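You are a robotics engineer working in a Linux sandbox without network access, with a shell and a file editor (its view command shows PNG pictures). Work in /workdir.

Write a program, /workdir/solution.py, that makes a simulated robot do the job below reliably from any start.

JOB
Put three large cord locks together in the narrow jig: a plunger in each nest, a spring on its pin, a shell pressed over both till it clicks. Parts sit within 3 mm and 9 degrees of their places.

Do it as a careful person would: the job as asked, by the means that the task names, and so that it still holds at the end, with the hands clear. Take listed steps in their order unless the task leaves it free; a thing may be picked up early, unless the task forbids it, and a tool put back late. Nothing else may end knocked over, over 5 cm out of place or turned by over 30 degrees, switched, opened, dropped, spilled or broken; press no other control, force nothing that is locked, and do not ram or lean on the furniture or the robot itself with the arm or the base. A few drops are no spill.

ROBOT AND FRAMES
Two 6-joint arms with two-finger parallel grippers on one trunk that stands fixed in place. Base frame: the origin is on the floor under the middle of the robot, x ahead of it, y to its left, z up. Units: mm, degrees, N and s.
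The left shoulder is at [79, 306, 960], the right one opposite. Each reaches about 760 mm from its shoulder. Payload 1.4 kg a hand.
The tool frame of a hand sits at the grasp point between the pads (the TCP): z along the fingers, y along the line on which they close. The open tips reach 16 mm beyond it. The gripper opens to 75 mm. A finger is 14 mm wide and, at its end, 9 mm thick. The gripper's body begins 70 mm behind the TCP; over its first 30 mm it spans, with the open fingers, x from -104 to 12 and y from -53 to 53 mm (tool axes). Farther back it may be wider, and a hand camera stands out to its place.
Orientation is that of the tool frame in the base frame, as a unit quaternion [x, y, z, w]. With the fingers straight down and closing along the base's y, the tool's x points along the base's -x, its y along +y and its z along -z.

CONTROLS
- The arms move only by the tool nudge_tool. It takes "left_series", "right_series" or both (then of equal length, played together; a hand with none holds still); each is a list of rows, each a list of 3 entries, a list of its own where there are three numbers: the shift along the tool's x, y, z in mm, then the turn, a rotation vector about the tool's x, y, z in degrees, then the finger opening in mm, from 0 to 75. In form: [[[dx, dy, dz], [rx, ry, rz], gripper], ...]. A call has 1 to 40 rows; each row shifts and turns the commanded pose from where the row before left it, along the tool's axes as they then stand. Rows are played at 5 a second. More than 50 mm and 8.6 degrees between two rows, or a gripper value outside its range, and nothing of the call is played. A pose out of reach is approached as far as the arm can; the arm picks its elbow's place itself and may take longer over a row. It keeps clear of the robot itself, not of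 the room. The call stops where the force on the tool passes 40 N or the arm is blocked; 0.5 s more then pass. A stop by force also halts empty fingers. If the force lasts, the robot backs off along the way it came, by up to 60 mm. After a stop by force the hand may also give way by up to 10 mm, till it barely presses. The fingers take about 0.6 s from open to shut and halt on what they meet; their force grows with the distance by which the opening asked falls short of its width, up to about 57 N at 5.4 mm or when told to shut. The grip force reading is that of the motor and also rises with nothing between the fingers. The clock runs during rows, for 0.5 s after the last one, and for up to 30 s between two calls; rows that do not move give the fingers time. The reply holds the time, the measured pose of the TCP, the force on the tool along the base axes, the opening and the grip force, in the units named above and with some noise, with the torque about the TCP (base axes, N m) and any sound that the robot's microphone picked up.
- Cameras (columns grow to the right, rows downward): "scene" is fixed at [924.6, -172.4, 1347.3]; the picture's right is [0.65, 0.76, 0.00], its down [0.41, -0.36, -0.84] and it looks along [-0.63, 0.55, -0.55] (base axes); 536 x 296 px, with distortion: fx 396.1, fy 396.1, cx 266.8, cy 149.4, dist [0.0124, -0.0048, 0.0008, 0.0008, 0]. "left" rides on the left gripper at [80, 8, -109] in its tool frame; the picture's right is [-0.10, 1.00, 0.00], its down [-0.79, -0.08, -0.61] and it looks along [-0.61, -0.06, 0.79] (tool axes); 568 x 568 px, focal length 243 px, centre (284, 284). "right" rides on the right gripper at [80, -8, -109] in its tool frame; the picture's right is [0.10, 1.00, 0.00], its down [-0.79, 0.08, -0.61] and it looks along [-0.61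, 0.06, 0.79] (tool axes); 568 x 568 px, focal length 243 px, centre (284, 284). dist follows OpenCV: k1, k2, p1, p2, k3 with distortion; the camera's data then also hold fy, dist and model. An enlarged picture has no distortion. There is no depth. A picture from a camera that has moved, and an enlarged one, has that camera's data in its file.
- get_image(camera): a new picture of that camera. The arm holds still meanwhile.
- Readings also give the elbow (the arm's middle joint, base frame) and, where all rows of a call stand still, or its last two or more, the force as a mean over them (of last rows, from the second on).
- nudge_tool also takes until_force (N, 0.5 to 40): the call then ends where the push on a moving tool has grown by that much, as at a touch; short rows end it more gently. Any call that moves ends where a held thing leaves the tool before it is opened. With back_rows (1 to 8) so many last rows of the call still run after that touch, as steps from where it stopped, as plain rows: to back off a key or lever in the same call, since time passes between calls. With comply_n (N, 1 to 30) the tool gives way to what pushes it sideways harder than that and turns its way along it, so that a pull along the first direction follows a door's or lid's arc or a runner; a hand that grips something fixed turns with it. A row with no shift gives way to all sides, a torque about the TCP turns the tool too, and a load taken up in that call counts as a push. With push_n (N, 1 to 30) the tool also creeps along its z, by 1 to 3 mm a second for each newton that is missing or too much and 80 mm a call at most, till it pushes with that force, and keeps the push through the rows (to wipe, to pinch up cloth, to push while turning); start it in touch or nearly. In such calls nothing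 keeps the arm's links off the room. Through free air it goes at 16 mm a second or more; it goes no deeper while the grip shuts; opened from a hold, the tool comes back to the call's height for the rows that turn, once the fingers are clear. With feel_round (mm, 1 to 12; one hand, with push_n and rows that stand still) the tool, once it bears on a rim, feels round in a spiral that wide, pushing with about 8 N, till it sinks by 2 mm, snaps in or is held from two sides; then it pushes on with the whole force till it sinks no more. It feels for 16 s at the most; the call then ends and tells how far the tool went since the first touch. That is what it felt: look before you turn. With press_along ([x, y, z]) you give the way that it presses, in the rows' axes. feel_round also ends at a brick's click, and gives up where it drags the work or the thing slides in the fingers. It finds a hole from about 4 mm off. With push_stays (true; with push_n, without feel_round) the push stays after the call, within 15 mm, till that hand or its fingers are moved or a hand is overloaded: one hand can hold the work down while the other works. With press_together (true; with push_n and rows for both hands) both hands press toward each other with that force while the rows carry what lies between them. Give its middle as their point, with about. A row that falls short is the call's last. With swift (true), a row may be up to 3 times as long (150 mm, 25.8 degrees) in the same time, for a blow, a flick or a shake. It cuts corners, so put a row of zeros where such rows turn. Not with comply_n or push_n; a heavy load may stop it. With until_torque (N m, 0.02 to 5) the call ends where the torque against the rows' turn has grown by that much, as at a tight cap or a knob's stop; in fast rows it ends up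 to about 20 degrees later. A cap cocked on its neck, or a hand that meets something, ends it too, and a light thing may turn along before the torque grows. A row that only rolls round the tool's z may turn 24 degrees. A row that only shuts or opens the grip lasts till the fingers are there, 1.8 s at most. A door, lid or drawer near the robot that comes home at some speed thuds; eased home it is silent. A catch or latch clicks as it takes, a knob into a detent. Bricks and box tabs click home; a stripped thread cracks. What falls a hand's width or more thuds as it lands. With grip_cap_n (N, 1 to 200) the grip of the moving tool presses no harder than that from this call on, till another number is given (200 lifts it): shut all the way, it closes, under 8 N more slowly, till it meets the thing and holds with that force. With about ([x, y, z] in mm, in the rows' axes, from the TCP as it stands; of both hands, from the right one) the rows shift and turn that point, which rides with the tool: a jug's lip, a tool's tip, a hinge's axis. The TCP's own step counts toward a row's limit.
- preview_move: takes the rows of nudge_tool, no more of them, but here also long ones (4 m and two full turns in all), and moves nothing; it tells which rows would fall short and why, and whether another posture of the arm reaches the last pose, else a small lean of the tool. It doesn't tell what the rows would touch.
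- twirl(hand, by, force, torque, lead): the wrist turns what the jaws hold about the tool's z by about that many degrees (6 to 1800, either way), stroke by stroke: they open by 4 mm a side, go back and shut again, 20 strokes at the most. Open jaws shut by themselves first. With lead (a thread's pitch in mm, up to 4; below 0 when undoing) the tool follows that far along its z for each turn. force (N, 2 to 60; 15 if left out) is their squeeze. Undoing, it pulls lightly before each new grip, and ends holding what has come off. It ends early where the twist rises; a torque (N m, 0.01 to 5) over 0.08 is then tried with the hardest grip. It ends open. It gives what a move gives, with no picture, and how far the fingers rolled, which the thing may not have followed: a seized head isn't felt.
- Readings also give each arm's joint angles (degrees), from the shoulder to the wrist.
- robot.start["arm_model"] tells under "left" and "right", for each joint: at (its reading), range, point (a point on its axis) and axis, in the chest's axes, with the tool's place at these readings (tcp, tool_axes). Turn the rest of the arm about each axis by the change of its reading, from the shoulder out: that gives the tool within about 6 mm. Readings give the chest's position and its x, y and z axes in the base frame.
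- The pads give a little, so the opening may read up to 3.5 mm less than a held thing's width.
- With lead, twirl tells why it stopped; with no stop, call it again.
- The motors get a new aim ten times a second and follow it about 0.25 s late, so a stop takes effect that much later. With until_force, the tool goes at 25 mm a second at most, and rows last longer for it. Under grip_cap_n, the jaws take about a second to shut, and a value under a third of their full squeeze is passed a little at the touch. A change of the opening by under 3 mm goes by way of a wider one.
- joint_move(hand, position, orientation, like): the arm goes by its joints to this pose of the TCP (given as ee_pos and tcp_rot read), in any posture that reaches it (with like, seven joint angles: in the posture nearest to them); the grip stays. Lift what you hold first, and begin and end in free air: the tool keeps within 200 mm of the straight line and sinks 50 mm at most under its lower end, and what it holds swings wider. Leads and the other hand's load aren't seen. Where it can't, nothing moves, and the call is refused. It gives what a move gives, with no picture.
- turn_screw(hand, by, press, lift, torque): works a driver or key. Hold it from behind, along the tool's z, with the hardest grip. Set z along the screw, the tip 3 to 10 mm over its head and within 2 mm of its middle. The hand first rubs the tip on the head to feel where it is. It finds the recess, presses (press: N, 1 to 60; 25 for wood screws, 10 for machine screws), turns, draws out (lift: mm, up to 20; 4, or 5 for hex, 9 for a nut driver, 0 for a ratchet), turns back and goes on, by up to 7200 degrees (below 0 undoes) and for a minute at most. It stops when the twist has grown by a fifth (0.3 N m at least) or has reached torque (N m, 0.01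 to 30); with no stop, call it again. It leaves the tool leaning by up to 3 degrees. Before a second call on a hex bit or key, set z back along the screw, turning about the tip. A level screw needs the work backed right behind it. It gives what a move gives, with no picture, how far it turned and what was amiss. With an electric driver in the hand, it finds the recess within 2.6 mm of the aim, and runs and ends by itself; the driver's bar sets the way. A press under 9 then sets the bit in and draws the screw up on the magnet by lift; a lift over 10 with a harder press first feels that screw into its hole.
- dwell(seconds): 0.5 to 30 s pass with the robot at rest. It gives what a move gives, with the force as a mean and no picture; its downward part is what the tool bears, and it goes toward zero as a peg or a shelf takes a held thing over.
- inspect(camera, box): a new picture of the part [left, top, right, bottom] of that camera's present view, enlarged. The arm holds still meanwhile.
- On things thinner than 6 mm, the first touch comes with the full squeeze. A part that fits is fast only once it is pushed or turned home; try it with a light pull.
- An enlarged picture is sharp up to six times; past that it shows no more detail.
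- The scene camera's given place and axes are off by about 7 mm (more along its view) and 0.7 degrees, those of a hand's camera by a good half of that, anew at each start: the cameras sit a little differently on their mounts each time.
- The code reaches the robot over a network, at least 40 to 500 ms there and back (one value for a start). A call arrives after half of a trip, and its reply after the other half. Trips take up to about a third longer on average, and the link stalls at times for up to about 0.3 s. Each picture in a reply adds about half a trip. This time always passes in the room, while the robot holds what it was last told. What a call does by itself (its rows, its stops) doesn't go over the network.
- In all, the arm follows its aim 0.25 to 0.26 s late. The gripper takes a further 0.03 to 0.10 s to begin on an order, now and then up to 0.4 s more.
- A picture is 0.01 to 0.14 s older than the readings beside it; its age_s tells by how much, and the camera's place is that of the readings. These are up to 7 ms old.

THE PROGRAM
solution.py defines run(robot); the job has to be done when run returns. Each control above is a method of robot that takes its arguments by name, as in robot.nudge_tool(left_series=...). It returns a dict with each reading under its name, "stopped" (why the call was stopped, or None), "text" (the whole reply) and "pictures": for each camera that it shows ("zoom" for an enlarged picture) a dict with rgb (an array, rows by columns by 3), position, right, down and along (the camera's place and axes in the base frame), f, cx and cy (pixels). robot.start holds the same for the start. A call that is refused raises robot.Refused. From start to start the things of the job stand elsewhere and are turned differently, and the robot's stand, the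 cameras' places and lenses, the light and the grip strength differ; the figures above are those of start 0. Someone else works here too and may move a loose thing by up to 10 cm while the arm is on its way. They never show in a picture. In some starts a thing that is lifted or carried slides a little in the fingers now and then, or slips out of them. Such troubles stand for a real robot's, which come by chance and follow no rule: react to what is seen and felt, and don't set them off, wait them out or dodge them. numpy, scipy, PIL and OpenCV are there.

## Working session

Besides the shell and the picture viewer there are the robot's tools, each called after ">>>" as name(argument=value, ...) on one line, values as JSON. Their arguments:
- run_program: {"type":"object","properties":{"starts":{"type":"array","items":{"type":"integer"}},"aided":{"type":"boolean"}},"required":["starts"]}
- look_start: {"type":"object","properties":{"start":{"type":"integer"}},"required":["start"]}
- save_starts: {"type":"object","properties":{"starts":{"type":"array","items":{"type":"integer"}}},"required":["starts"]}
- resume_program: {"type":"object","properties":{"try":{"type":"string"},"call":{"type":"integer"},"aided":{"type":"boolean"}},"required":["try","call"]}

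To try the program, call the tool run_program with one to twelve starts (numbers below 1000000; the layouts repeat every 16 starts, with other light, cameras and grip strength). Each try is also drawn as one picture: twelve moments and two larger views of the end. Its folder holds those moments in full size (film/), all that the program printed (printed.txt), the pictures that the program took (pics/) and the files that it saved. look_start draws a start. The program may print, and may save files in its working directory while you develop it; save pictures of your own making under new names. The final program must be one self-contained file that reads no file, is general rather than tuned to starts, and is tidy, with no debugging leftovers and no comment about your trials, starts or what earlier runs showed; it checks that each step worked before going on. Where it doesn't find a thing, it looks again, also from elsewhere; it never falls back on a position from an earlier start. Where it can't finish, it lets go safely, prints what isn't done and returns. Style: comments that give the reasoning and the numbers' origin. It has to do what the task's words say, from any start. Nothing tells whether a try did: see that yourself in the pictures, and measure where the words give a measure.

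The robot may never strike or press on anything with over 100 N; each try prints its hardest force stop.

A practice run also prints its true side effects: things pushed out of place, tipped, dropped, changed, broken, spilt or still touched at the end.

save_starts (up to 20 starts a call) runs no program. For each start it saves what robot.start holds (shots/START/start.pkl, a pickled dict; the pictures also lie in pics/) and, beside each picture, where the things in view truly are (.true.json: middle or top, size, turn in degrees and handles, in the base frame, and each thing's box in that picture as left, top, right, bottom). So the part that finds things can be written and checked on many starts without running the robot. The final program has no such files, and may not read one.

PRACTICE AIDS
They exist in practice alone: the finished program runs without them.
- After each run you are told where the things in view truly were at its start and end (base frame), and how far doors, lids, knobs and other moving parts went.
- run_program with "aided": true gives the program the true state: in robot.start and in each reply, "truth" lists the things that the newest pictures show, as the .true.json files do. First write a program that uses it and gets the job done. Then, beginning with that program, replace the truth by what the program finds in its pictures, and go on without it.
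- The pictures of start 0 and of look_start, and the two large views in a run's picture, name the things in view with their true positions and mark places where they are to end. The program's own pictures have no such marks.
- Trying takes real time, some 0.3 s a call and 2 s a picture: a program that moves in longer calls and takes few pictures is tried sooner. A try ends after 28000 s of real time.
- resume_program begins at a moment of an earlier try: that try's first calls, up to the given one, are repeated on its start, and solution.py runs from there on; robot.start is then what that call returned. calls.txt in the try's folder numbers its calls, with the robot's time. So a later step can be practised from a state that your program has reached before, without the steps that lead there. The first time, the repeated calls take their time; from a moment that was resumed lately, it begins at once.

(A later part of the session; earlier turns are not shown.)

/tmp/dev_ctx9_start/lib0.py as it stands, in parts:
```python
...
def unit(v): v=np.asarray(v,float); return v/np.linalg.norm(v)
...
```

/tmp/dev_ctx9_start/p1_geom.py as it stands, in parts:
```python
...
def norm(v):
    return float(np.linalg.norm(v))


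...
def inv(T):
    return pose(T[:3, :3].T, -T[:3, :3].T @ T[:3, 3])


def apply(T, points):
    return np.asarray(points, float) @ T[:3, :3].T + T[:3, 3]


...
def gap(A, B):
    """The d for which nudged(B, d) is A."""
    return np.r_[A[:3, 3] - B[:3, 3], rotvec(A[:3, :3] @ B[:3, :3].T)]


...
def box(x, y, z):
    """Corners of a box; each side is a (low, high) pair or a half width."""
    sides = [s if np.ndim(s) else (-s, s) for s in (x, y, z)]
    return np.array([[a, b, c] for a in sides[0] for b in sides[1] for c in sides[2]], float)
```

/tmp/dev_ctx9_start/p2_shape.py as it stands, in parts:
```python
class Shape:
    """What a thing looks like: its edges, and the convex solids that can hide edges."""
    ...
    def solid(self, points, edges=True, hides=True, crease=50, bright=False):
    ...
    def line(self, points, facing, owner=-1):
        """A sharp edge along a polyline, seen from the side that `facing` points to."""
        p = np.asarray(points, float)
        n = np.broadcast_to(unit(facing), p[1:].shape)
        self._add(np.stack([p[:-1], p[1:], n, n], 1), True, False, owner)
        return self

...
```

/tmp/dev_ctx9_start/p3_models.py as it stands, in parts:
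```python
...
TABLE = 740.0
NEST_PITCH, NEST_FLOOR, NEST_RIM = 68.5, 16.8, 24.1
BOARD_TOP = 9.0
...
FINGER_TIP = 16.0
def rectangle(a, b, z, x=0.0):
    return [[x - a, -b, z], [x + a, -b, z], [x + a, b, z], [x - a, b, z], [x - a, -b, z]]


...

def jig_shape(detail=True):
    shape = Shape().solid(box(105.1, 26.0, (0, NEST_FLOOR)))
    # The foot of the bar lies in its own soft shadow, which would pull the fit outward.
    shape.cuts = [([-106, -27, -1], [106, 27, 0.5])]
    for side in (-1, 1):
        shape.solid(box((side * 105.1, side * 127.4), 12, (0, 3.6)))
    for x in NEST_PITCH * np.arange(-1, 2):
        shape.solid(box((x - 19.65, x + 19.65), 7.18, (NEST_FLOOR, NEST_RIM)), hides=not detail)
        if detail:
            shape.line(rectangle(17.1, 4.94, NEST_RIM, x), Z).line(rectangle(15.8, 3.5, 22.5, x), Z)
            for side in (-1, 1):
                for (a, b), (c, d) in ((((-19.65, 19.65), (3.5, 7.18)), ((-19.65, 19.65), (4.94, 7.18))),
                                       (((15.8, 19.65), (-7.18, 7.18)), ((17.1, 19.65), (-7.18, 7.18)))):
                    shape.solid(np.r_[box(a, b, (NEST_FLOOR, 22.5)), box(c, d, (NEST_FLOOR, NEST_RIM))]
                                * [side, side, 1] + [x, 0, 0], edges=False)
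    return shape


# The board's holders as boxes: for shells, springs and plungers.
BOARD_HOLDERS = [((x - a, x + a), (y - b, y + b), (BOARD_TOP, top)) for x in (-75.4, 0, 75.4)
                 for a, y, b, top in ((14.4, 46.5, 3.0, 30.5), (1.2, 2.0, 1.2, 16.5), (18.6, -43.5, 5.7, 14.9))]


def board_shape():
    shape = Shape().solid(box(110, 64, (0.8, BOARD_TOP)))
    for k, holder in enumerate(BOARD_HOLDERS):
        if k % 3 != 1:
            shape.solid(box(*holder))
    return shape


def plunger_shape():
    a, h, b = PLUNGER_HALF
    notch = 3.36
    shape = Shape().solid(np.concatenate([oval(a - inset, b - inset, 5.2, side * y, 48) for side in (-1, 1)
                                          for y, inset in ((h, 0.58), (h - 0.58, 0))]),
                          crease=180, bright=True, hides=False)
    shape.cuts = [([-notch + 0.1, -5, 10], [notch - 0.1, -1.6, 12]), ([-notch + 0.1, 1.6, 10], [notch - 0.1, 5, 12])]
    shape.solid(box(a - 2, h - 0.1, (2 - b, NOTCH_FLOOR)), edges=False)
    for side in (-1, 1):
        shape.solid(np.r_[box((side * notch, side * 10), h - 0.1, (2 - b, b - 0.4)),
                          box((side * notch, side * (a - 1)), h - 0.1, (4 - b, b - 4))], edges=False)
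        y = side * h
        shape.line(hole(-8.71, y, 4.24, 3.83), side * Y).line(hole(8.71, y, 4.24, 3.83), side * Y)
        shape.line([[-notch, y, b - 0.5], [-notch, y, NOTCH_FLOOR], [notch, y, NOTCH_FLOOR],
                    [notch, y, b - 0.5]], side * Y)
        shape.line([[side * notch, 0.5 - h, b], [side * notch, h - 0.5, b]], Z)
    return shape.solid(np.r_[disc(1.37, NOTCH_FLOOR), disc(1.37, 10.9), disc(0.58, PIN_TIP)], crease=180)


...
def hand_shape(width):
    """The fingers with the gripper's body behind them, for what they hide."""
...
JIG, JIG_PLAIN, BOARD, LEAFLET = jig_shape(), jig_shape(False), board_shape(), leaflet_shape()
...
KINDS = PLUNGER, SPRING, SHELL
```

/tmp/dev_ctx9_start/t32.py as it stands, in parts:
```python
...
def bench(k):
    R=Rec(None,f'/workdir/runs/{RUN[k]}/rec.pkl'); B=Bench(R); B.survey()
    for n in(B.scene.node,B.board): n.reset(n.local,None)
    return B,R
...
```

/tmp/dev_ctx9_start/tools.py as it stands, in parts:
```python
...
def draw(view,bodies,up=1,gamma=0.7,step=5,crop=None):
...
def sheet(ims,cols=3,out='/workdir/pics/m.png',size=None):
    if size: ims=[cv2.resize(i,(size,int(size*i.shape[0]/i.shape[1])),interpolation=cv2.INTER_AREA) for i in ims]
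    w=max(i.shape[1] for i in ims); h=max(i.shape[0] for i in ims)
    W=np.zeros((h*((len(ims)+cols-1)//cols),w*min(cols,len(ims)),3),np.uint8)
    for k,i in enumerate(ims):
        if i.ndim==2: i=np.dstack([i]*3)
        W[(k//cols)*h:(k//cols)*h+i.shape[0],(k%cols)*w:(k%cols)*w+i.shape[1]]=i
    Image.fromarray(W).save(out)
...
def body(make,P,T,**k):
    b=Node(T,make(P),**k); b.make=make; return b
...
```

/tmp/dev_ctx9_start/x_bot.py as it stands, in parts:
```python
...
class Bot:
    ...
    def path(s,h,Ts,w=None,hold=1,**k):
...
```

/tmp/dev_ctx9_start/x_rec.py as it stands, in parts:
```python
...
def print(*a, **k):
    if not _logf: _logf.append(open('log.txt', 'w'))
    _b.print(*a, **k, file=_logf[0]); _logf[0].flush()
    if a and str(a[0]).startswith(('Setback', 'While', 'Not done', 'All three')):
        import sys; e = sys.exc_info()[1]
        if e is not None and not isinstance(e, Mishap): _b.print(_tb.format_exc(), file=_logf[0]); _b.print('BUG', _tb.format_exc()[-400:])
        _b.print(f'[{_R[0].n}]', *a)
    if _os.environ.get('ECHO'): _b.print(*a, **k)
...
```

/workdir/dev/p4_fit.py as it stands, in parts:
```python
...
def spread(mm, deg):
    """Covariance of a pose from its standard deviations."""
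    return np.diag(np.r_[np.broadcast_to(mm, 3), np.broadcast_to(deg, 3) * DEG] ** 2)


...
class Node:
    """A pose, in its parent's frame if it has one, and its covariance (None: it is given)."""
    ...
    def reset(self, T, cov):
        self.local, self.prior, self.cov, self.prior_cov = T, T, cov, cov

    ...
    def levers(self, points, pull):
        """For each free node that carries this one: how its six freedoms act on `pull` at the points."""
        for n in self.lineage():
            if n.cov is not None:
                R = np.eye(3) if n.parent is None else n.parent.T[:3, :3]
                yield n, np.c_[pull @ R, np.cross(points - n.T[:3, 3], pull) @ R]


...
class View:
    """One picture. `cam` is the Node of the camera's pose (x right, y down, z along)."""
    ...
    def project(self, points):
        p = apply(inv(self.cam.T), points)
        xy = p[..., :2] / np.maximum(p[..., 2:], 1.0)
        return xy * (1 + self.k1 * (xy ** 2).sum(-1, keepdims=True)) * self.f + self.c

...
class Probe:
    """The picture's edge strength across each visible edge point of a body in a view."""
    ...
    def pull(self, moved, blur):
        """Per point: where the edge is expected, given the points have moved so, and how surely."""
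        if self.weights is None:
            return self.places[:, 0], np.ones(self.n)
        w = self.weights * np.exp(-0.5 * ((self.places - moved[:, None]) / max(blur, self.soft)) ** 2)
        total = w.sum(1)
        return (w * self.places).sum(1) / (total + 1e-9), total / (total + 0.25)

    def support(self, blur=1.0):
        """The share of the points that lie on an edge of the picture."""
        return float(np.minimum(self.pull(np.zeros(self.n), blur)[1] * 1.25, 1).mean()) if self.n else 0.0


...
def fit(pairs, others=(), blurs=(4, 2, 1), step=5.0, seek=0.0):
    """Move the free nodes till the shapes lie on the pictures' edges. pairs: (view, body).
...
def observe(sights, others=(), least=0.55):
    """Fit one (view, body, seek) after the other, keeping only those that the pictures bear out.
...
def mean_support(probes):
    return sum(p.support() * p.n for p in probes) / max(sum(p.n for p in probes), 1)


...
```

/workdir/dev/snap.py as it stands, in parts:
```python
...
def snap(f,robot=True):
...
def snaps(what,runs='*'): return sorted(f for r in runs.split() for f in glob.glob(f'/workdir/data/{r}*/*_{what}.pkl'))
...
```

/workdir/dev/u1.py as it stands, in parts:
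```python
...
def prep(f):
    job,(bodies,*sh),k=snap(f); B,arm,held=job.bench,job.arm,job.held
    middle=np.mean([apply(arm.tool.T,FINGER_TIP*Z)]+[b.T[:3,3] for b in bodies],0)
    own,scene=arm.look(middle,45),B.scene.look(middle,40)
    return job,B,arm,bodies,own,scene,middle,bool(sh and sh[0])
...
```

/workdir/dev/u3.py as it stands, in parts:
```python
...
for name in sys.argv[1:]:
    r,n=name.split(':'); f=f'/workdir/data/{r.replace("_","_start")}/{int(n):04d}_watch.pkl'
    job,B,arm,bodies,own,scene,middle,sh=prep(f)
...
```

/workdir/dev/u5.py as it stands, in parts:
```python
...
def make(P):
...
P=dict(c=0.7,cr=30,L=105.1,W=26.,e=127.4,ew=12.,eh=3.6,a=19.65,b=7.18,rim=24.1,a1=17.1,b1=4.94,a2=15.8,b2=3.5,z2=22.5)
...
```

```bash
cd /workdir/dev; cat > u6.py <<'E'
from u5 import *
def bundle(data,make,P,free,blurs,sig=.7):
  P0=dict(P); body=Node(np.eye(4),make(P))
  for blur in blurs:
    body.shape=make(P); eps=.05; pert=[make(dict(P,**{k:P[k]+eps})) for k in free]; n=len(free)
    H=np.eye(n)/sig**2; g=np.array([P0[k]-P[k] for k in free])/sig**2; sup=[]
    for v,o in data:
        fit([(v,body)],o,(blur,),4.); p=Probe(v,body,o,2.5*blur+2,4.); sup.append(p.support())
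        if not p.n: continue
        J=np.zeros((p.n,n+6)); J[:,n:]=next(v.cam.levers(p.points,-p.lever))[1]
        for k,s in enumerate(pert):
            a,b,n0,n1=s.edges.transpose(1,0,2); d=b-a
            t=np.clip(((p.points[:,None]-a)*d).sum(2)/(d*d).sum(1),0,1); q=a+t[...,None]*d-p.points[:,None]
            dist=np.linalg.norm(q,axis=2); J[:,k]=(q[np.arange(p.n),dist.argmin(1)]*p.lever).sum(1)/eps
        t,s=p.pull(np.zeros(p.n),blur); JW=J.T*(s/4); A=JW@J; b=JW@t; A[n:,n:]+=np.linalg.inv(v.cam.prior_cov); G=A[:n,n:]@np.linalg.inv(A[n:,n:])
        H+=A[:n,:n]-G@A[n:,:n]; g+=b[:n]-G@b[n:]
    d=np.linalg.solve(H,g)*1.5
    for k,x in zip(free,d): P[k]+=x
    print(blur,np.mean(sup).round(3),' '.join(f'{k}={P[k]:.2f}' for k in free),flush=True)
  return body
def load(name):
  V=pickle.load(open(f'/workdir/data/{name}.pkl','rb')); K={k.name:k for k in KINDS}; data=[]
  for t,rgb,f,c,cam,tool,w,parts in V:
    v=View(dict(rgb=rgb,f=f,cx=c[0]+.5,cy=c[1]+.5,right=cam[:3,0],down=cam[:3,1],along=cam[:3,2],position=cam[:3,3]),Node(cam,None,spread(4,1.5)),[Node(tool,hand_shape(w))])
    data.append((v,[Node(T,K[k].shape) for k,T in parts]))
  return V,data
if __name__=='__main__':
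  V,data=load('jigviews'); P.update(c=1.0,L=105.45,W=26.2,a=19.7,b=7.4,rim=23.67,a1=17.,b1=4.63,a2=15.8,b2=3.43,z2=22.15,e=127.6,eh=3.1)
  jig=bundle(data,make,P,'c L W a b rim a1 b1 a2 b2 z2 e ew eh'.split(),(3,2,1.5,1,1,1,1,1))
  sheet([draw(data[k][0],[jig,*data[k][1]],up=3,step=12,crop=(0,0,568,300),gamma=0.55) for k in(-1,20)],1,size=1400)
E
export OMP_NUM_THREADS=1; timeout 580 python u6.py; cat /tmp/d1.txt /tmp/d2.txt | grep done
```

```text
3 0.883 c=0.77 L=105.49 W=26.12 a=19.65 b=7.34 rim=23.63 a1=17.01 b1=4.51 a2=15.90 b2=3.44 z2=22.18 e=127.60 ew=11.98 eh=3.32
2 0.894 c=0.85 L=105.52 W=26.13 a=19.65 b=7.36 rim=23.62 a1=17.03 b1=4.50 a2=15.89 b2=3.45 z2=22.16 e=127.73 ew=12.02 eh=3.27
1.5 0.908 c=0.93 L=105.57 W=26.15 a=19.67 b=7.37 rim=23.63 a1=17.03 b1=4.54 a2=15.87 b2=3.44 z2=22.14 e=127.85 ew=12.05 eh=3.16
1 0.914 c=1.03 L=105.65 W=26.16 a=19.70 b=7.38 rim=23.64 a1=17.02 b1=4.57 a2=15.83 b2=3.41 z2=22.12 e=127.93 ew=12.07 eh=3.08
1 0.918 c=1.10 L=105.70 W=26.17 a=19.70 b=7.38 rim=23.65 a1=17.02 b1=4.59 a2=15.81 b2=3.41 z2=22.11 e=127.97 ew=12.07 eh=3.03
1 0.921 c=1.11 L=105.69 W=26.16 a=19.71 b=7.39 rim=23.65 a1=17.02 b1=4.61 a2=15.80 b2=3.41 z2=22.11 e=127.98 ew=12.07 eh=3.01
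1 0.921 c=1.12 L=105.68 W=26.17 a=19.70 b=7.39 rim=23.66 a1=17.01 b1=4.63 a2=15.79 b2=3.41 z2=22.11 e=127.95 ew=12.08 eh=3.02
1 0.921 c=1.12 L=105.67 W=26.17 a=19.70 b=7.40 rim=23.66 a1=17.01 b1=4.64 a2=15.79 b2=3.41 z2=22.12 e=127.93 ew=12.08 eh=3.02
[450] Not done: the spring of nest 3.
[450] Not done: the shell of nest 3.
027_start6 done 450
026_start8 done 353
026_start24 done 399
```

View /workdir/pics/m.png

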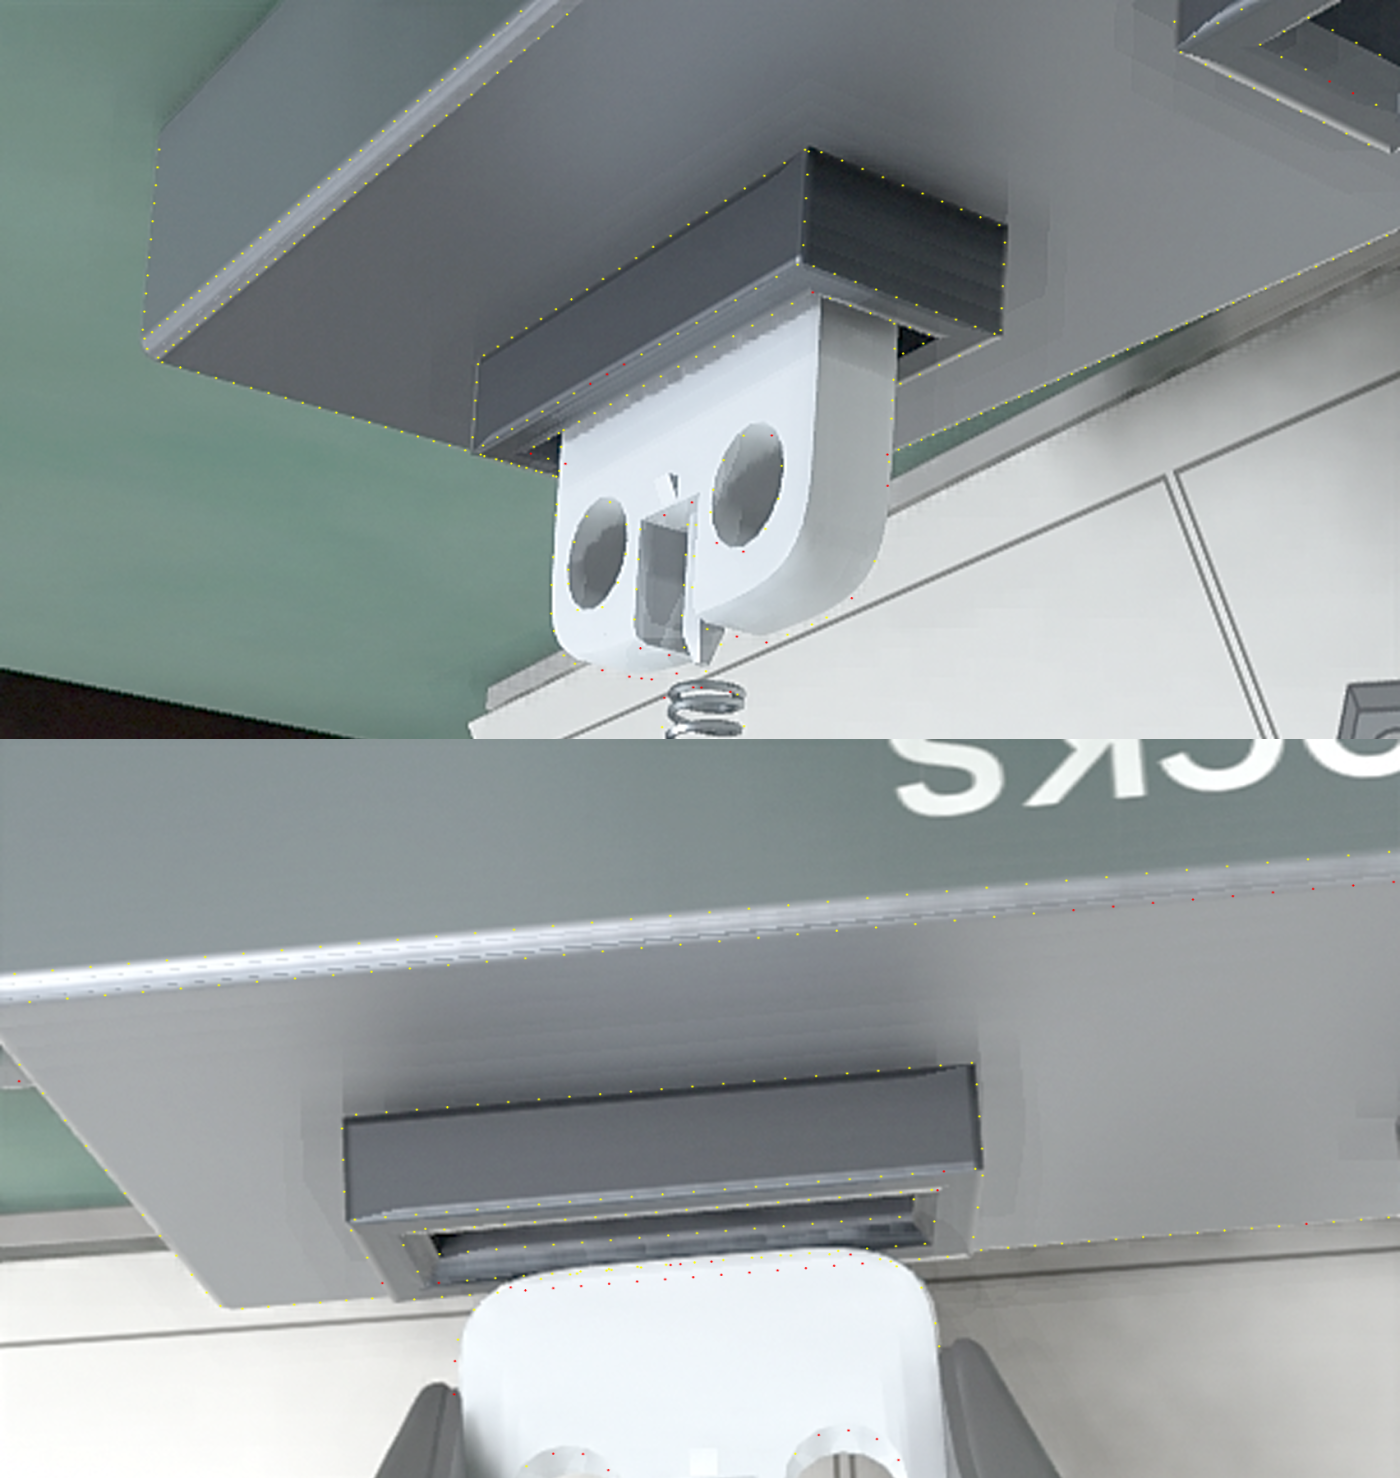

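```bash
cd /workdir/dev; python - <<'E'
s=open('p3_models.py').read()
old=s[s.index("def jig_shape"):s.index("# The board's holders")]
new='''def slab(a, b, z, bevel):
    """A box whose upper and upright edges are bevelled."""
    return np.r_[box(a - bevel, b, (z[0], z[1] - bevel)), box(a, b - bevel, (z[0], z[1] - bevel)),
                 box(a - bevel, b - bevel, z)]


def jig_shape(detail=True):
    """Without detail it serves for pictures that are too coarse to show the bevels."""
    shape = Shape().solid(slab(105.7, 26.17, (0, NEST_FLOOR), 1.1), crease=30) if detail else Shape().solid(
        box(105.3, 26.0, (0, NEST_FLOOR)))
    # The foot of the bar lies in its own soft shadow, which would pull the fit outward.
    shape.cuts = [([-106, -27, -1], [106, 27, 0.5])]
    for side in (-1, 1):
        shape.solid(box((side * 105.3, side * 127.9), 12.05, (0, 3.0)))
    (a, b), (a1, b1), (a2, b2), throat = NEST_HALF, (17.0, 4.63), (15.8, 3.41), 22.1
    for x in NEST_PITCH * np.arange(-1, 2):
        shape.solid(box((x - a, x + a), b, (NEST_FLOOR, NEST_RIM)), hides=not detail)
        if detail:
            shape.line(rectangle(a1, b1, NEST_RIM, x), Z).line(rectangle(a2, b2, throat, x), Z)
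            for low, high in (((a, (b2, b)), (a, (b1, b))), (((a2, a), b), ((a1, a), b))):
                wall = np.r_[box(*low, (NEST_FLOOR, throat)), box(*high, (NEST_FLOOR, NEST_RIM))]
                for side in (-1, 1):
                    shape.solid(wall * [side, side, 1] + x * X, edges=False)
    return shape


'''
s=s.replace(old,new).replace("NEST_PITCH, NEST_FLOOR, NEST_RIM = 68.5, 16.8, 24.1","NEST_PITCH, NEST_FLOOR, NEST_RIM, NEST_HALF = 68.5, 16.8, 23.65, (19.7, 7.4)")
open('p3_models.py','w').write(s)
E
cat > u7.py <<'E'
from u6 import *
def makeb(P):
    shape=Shape().solid(slab(P['L'],P['W'],(P['z0'],BOARD_TOP),P['c']),crease=30)
    for x in (-P['p'],0,P['p']):
        for a,y,b,top in((P['sa'],P['sy'],P['sb'],P['st']),(P['pa'],P['py'],P['pb'],P['pt'])): shape.solid(box((x-a,x+a),(y-b,y+b),(BOARD_TOP,top)))
    return shape
if not os.path.exists('/workdir/data/boardviews.pkl'):
    V=[]; seen=[]
    for f in snaps('watch')+snaps('confirm'):
        job,a,k=snap(f,False); T=inv(job.bench.board.T)@job.arm.tool.T
        if any(norm(gap(T,S)[:3])<10 and norm(gap(T,S)[3:])<.1 for S in seen): continue
        try:
            if 'watch' in f: job,B,arm,bodies,own,scene,middle,sh=prep(f)
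            else: continue
        except Exception: continue
        if Probe(own,B.board,B.things,4,4.).n<150 or not observe([(own,B.jig,2),(own,B.board,2)],B.things)[1]: continue
        seen.append(T); Ji=inv(B.board.T)
        V.append((tag(f),own.rgb,own.f,own.c,Ji@own.cam.T,Ji@arm.tool.T,arm.width,[(p.kind.name,Ji@p.T) for p in B.parts]))
    pickle.dump(V,open('/workdir/data/boardviews.pkl','wb'))
V,data=load('boardviews'); print([v[0] for v in V])
b=Node(np.eye(4),BOARD); print('old',np.mean([mean_support(fit([(v,b)],o,(2,1),4.)) for v,o in data]))
sheet([draw(v,[b,*o],up=2,step=9,gamma=0.55) for v,o in data[::max(len(data)//4,1)][:4]],2,size=780)
E
export OMP_NUM_THREADS=1; timeout 580 python u7.py
```

```text
['022_0:36', '022_0:42', '022_0:50', '022_0:53', '022_0:71', '022_0:74', '022_0:82', '022_0:85', '022_0:95', '022_0:99', '022_0:102', '022_0:129', '022_0:133', '022_0:140', '022_0:152', '022_0:259', '022_0:270', '022_0:273', '022_0:280', '022_0:306', '022_0:309', '022_0:381', '022_0:384', '022_0:391', '022_0:395', '022_0:398', '022_0:438', '022_0:441', '022_0:569', '022_0:572', '022_0:576', '022_8:33', '022_8:36', '022_8:47', '022_8:50', '022_8:85', '022_8:88', '022_8:109', '022_8:113', '022_8:117', '022_8:120', '022_8:150', '022_8:191', '022_8:197', '022_8:230', '022_8:234', '026_24:47', '026_24:86', '026_24:90', '026_24:93', '026_24:252', '026_24:259', '026_24:263', '026_24:293', '026_8:78', '027_6:247', '027_6:250', '027_6:254', '027_6:348', '027_6:351', '027_6:367']
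old 0.942254865203623
```

View /workdir/pics/m.png

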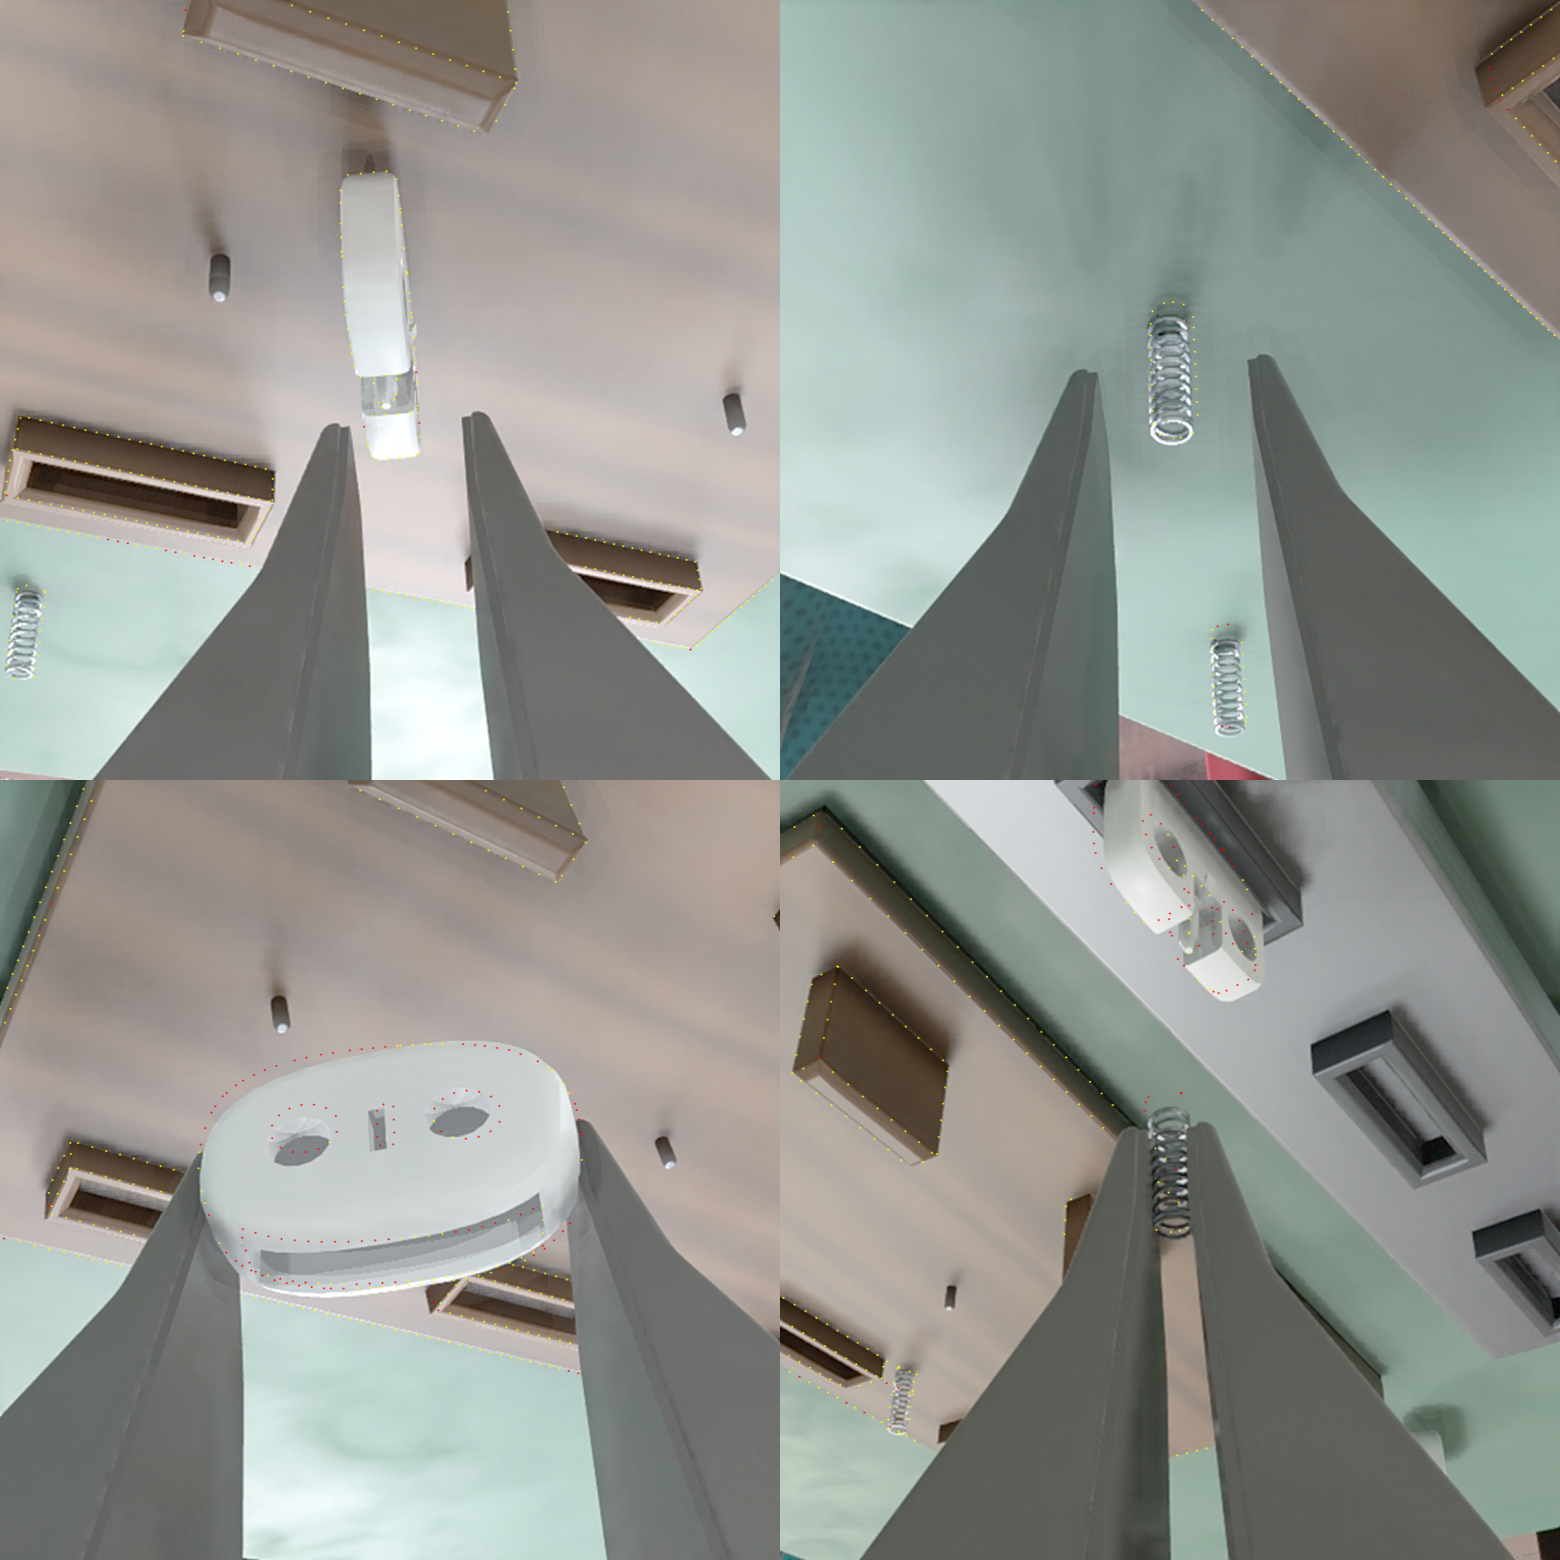

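```bash
cd /workdir/dev; cat > u8.py <<'E'
from u6 import *
def makeb(P):
    shape=Shape().solid(slab(P['L'],P['W'],(P['z0'],BOARD_TOP),P['c']),crease=30)
    for x in (-P['p'],0,P['p']):
        shape.solid(box((x-P['pa'],x+P['pa']),(P['py']-P['pb'],P['py']+P['pb']),(BOARD_TOP,P['pt'])))
        shape.solid(np.r_[box(P['sa'],P['sb'],(BOARD_TOP,P['st']-P['sh'])),box(P['sa']-P['sc'],P['sb']-P['sc'],(BOARD_TOP,P['st']))]+[x,P['sy'],0],crease=25)
    return shape
V,data=load('boardviews')
P=dict(L=110.,W=64.,z0=.8,c=.8,p=75.4,sa=14.4,sy=46.5,sb=3.,st=30.7,sh=1.2,sc=.8,pa=18.6,py=-43.5,pb=5.7,pt=14.9)
b=bundle(data,makeb,P,'W z0 c p sa sy sb st sh sc pa py pb pt'.split(),(3,2,1.5,1,1,1,1))
sheet([draw(v,[b],up=2,step=9,gamma=0.55) for v,o in (data[0],data[45])],2,size=780)
E
export OMP_NUM_THREADS=1; timeout 580 python u8.py;  cat /tmp/d1.txt /tmp/d2.txt | grep done; ps aux | grep dump.py | head -3
```

```text
3 0.802 W=64.10 z0=1.03 c=0.12 p=75.27 sa=14.41 sy=46.46 sb=2.89 st=30.93 sh=0.90 sc=0.87 pa=18.69 py=-43.85 pb=5.73 pt=15.29
2 0.902 W=64.05 z0=1.11 c=0.03 p=75.14 sa=14.42 sy=46.39 sb=2.91 st=31.29 sh=1.38 sc=1.24 pa=18.72 py=-43.83 pb=5.78 pt=15.18
1.5 0.943 W=63.87 z0=1.12 c=-0.09 p=75.10 sa=14.42 sy=46.35 sb=2.91 st=31.41 sh=1.43 sc=1.38 pa=18.74 py=-43.80 pb=5.78 pt=15.09
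1 0.943 W=63.93 z0=1.12 c=0.14 p=75.04 sa=14.41 sy=46.36 sb=2.92 st=31.33 sh=1.46 sc=1.52 pa=18.72 py=-43.65 pb=5.78 pt=14.95
1 0.945 W=63.82 z0=1.27 c=0.02 p=75.11 sa=14.40 sy=46.28 sb=2.92 st=31.38 sh=1.48 sc=1.56 pa=18.71 py=-43.68 pb=5.74 pt=15.04
1 0.947 W=63.67 z0=1.23 c=-0.05 p=75.14 sa=14.41 sy=46.19 sb=2.92 st=31.36 sh=1.47 sc=1.57 pa=18.73 py=-43.70 pb=5.75 pt=15.03
1 0.944 W=63.78 z0=1.19 c=0.13 p=75.07 sa=14.40 sy=46.22 sb=2.91 st=31.31 sh=1.46 sc=1.57 pa=18.73 py=-43.62 pb=5.78 pt=14.94
[450] Not done: the spring of nest 3.
[450] Not done: the shell of nest 3.
027_start6 done 450
026_start8 done 353
026_start24 done 399
agent     8695  0.0  0.0   7696  3272 ?        S    15:13   0:00 timeout 1500 python dump.py 022_start8
agent     8768  0.0  0.0   4320  2696 ?        S    15:19   0:00 grep dump.py
```

```bash
cd /workdir/dev; python - <<'E'
s=open('p3_models.py').read()
s=s.replace("((14.4, 46.5, 3.0, 30.5), (1.2, 2.0, 1.2, 16.5), (18.6, -43.5, 5.7, 14.9))","((14.45, 46.45, 2.9, 31.4), (1.2, 2.0, 1.2, 16.5), (18.8, -43.7, 5.8, 15.0))")
old=s[s.index("def board_shape"):s.index("def plunger_shape")]
new='''def board_shape():
    shape = Shape().solid(box(110, 64, (1.0, BOARD_TOP)))
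    for (x, y, (low, top)), pocket in zip(BOARD_HOLDERS[::3], BOARD_HOLDERS[2::3]):
        inset = np.array([1.5, -1.5])
        shape.solid(np.r_[box(x, y, (low, top - 1.5)), box(x + inset, y + inset, (low, top))], crease=25)
        shape.solid(box(*pocket))
    return shape


'''
s=s.replace(old,new)
open('p3_models.py','w').write(s)
E
cat > u2s.py <<'E'
import collections,numpy as np
D=collections.defaultdict(list); low=0
for l in open('/tmp/u2.txt'):
    w=l.split()
    if 'mount' not in w: continue
    if int(w[6][3:])>=80: D[w[0].split(':')[0],w[1],w[4],w[2],w[3]].append((float(w[8]),float(w[10])))
    else: low+=1
for k,v in sorted(D.items()):
    v=np.array(v)
    if np.median(v[:,1])<.5: print(*k,len(v),'med',np.median(v[:,0]).round(1),'range',v[:,0].min(),v[:,0].max(),'sd',np.median(v[:,1]).round(2))
print('low',low)
E
export OMP_NUM_THREADS=1; timeout 570 python u2.py "022 026 027" > /tmp/u2.txt; python u2s.py; cat /tmp/d1.txt /tmp/d2.txt | tail -8
```

```text
022_0 l b free pl 3 med -1.5 range -1.6 -1.0 sd 0.25
022_0 l b free sh 2 med -1.2 range -1.4 -1.1 sd 0.24
022_0 l b free sp 1 med -0.3 range -0.3 -0.3 sd 0.48
022_0 l b held pl 1 med -1.8 range -1.8 -1.8 sd 0.29
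022_0 l b held sh 1 med -1.5 range -1.5 -1.5 sd 0.25
022_0 l j held pl 1 med 0.4 range 0.4 0.4 sd 0.39
022_0 l j held sh 2 med 0.0 range -0.3 0.3 sd 0.24
022_0 l jb free sh 3 med 0.7 range 0.5 1.5 sd 0.21
022_0 l jb free sp 1 med -3.6 range -3.6 -3.6 sd 0.23
022_0 l jb held pl 3 med -1.7 range -1.9 -1.7 sd 0.19
022_0 l jb held sh 12 med -1.6 range -2.0 -1.3 sd 0.2
022_0 l jb held sp 26 med -1.5 range -3.5 -0.8 sd 0.21
022_8 l jb held pl 9 med 0.7 range 0.3 0.8 sd 0.22
022_8 l jb held sp 52 med 0.8 range -1.0 1.5 sd 0.24
026_24 l b free sh 2 med -0.2 range -0.3 0.0 sd 0.47
026_24 l jb free pl 2 med -1.0 range -1.0 -0.9 sd 0.22
026_24 l jb held pl 6 med -1.7 range -2.1 -1.1 sd 0.22
026_24 l jb held sh 16 med -1.4 range -2.1 -1.0 sd 0.25
026_24 l jb held sp 1 med -1.3 range -1.3 -1.3 sd 0.28
026_8 l b free sh 1 med 2.8 range 2.8 2.8 sd 0.42
026_8 l jb held pl 4 med 0.6 range 0.5 0.6 sd 0.24
026_8 l jb held sh 15 med 0.5 range 0.3 2.8 sd 0.27
026_8 l jb held sp 19 med 0.7 range -0.1 0.9 sd 0.27
027_6 l j held pl 5 med -0.3 range -1.1 -0.2 sd 0.21
027_6 r j held sp 13 med -1.6 range -1.9 -0.7 sd 0.16
027_6 r jb free sp 2 med -1.4 range -1.6 -1.2 sd 0.47
027_6 r jb held sp 1 med -1.6 range -1.6 -1.6 sd 0.38
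low 94
[399] All three cord locks are put together.
calls 399 time 654.9 setbacks {}
026_start24 done 399
Traceback (most recent call last):
  File "/workdir/dev/dump.py", line 34, in <module>
    try: G['run'](None,run+'/rec.pkl')
         ~~~~~~~~^^^^^^^^^^^^^^^^^^^^^
TypeError: run() takes 1 positional argument but 2 were given
```

```bash
cd /workdir/dev; pkill -f dump.py; awk '{split($7,a,"g"); if (a[2]+0<80 && $8=="mount") printf "%s(%s,%s) ", $1,a[2],$9}' /tmp/u2.txt; cat > u9.py <<'E'
from u1 import *
ims=[]
for name in sys.argv[1:]:
    r,n=name.split(':'); f=f'/workdir/data/{r.replace("_","_start")}/{int(n):04d}_watch.pkl'
    job,B,arm,bodies,own,scene,middle,sh=prep(f)
    m=arm.camera.node; los=unit(FINGER_TIP*Z-m.local[:3,3]); M0=m.local
    observe([(own,B.jig,2)],B.things)
    cov=spread(0.01,0.001); cov[:3,:3]+=9*np.outer(los,los); m.reset(M0,cov)
    fit([(own,B.jig),(scene,arm.body)],B.things,step=4.,seek=3)
    c=scene.project(apply(arm.tool.T,4*Z)).astype(int); c=np.clip(c,80,scene.size-80)
    ims.append(draw(scene,[arm.body],up=3,step=5,crop=(c[0]-80,c[1]-80,c[0]+80,c[1]+80),gamma=0.6)); cv2.putText(ims[-1],name,(4,20),0,.6,(255,0,255),2)
sheet(ims,3)
E
```

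```text
022_0:74(69,-2.1) 022_0:82(76,-1.5) 022_0:196(64,0.2) 022_0:199(56,0.0) 022_0:202(64,-0.5) 022_0:205(63,-0.5) 022_0:208(67,-0.4) 022_0:232(74,-0.4) 022_0:235(73,-1.1) 022_0:238(50,0.3) 022_0:256(73,0.8) 022_0:259(75,0.1) 022_0:395(70,0.1) 022_0:402(76,-0.8) 022_0:501(41,-1.7) 022_0:504(78,0.4) 022_0:510(70,-0.8) 022_0:523(38,3.6) 022_0:534(71,-0.3) 022_0:537(63,0.3) 022_0:540(71,-0.4) 022_0:543(65,0.3) 022_0:549(77,-0.2) 022_0:552(77,-0.2) 022_8:33(73,-1.0) 022_8:36(75,0.7) 022_8:39(59,-0.2) 022_8:43(64,1.8) 022_8:47(50,-0.9) 022_8:85(66,-1.0) 022_8:91(70,0.1) 022_8:103(78,0.8) 022_8:106(79,1.0) 022_8:191(57,-0.2) 022_8:212(79,0.6) 022_8:221(79,0.4) 022_8:238(51,-0.6) 022_8:297(78,0.7) 022_8:379(61,-1.2) 022_8:382(66,-0.3) 022_8:385(71,0.0) 022_8:388(77,0.2) 022_8:454(69,-0.5) 022_8:493(0,-1.4) 022_8:496(0,-0.4) 022_8:499(0,0.3) 022_8:502(0,-0.2) 022_8:505(0,0.5) 022_8:508(0,0.0) 022_8:512(0,-1.3) 022_8:516(55,-0.8) 022_8:519(0,-0.1) 022_8:523(44,-0.0) 026_24:34(68,-0.8) 026_24:37(71,-0.2) 026_24:90(59,-0.6) 026_24:93(65,-1.7) 026_24:97(63,-0.8) 026_24:100(58,-0.5) 026_24:104(59,-0.9) 026_24:107(55,-1.0) 026_24:118(70,-1.9) 026_24:129(50,-0.7) 026_24:137(79,-1.8) 026_24:147(58,-0.6) 026_24:155(70,-1.9) 026_24:164(60,-1.0) 026_24:174(69,-1.6) 026_24:182(62,-1.3) 026_24:193(59,-0.7) 026_24:207(53,-0.8) 026_24:220(78,-1.4) 026_24:228(79,-1.8) 026_24:233(52,-0.5) 026_24:236(61,-1.0) 026_8:33(69,-0.4) 026_8:36(79,-0.1) 026_8:40(75,2.2) 026_8:44(57,-1.0) 026_8:229(60,2.3) 026_8:237(69,-0.3) 027_6:172(60,0.4) 027_6:175(59,0.5) 027_6:178(62,0.4) 027_6:182(62,0.2) 027_6:186(61,1.2) 027_6:189(62,0.9) 027_6:192(60,0.7) 027_6:206(59,0.9) 027_6:214(61,-0.7) 027_6:265(56,0.2) 027_6:316(59,0.7) 027_6:319(59,0.8) 027_6:322(66,0.9) 
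```

```bash
cd /workdir/dev; export OMP_NUM_THREADS=1; python u9.py 022_0:199 022_0:238 022_0:537 022_8:39 022_8:238 026_24:100 026_24:147 026_8:44 027_6:186
```

```text
(no output)
```

View /workdir/pics/m.png

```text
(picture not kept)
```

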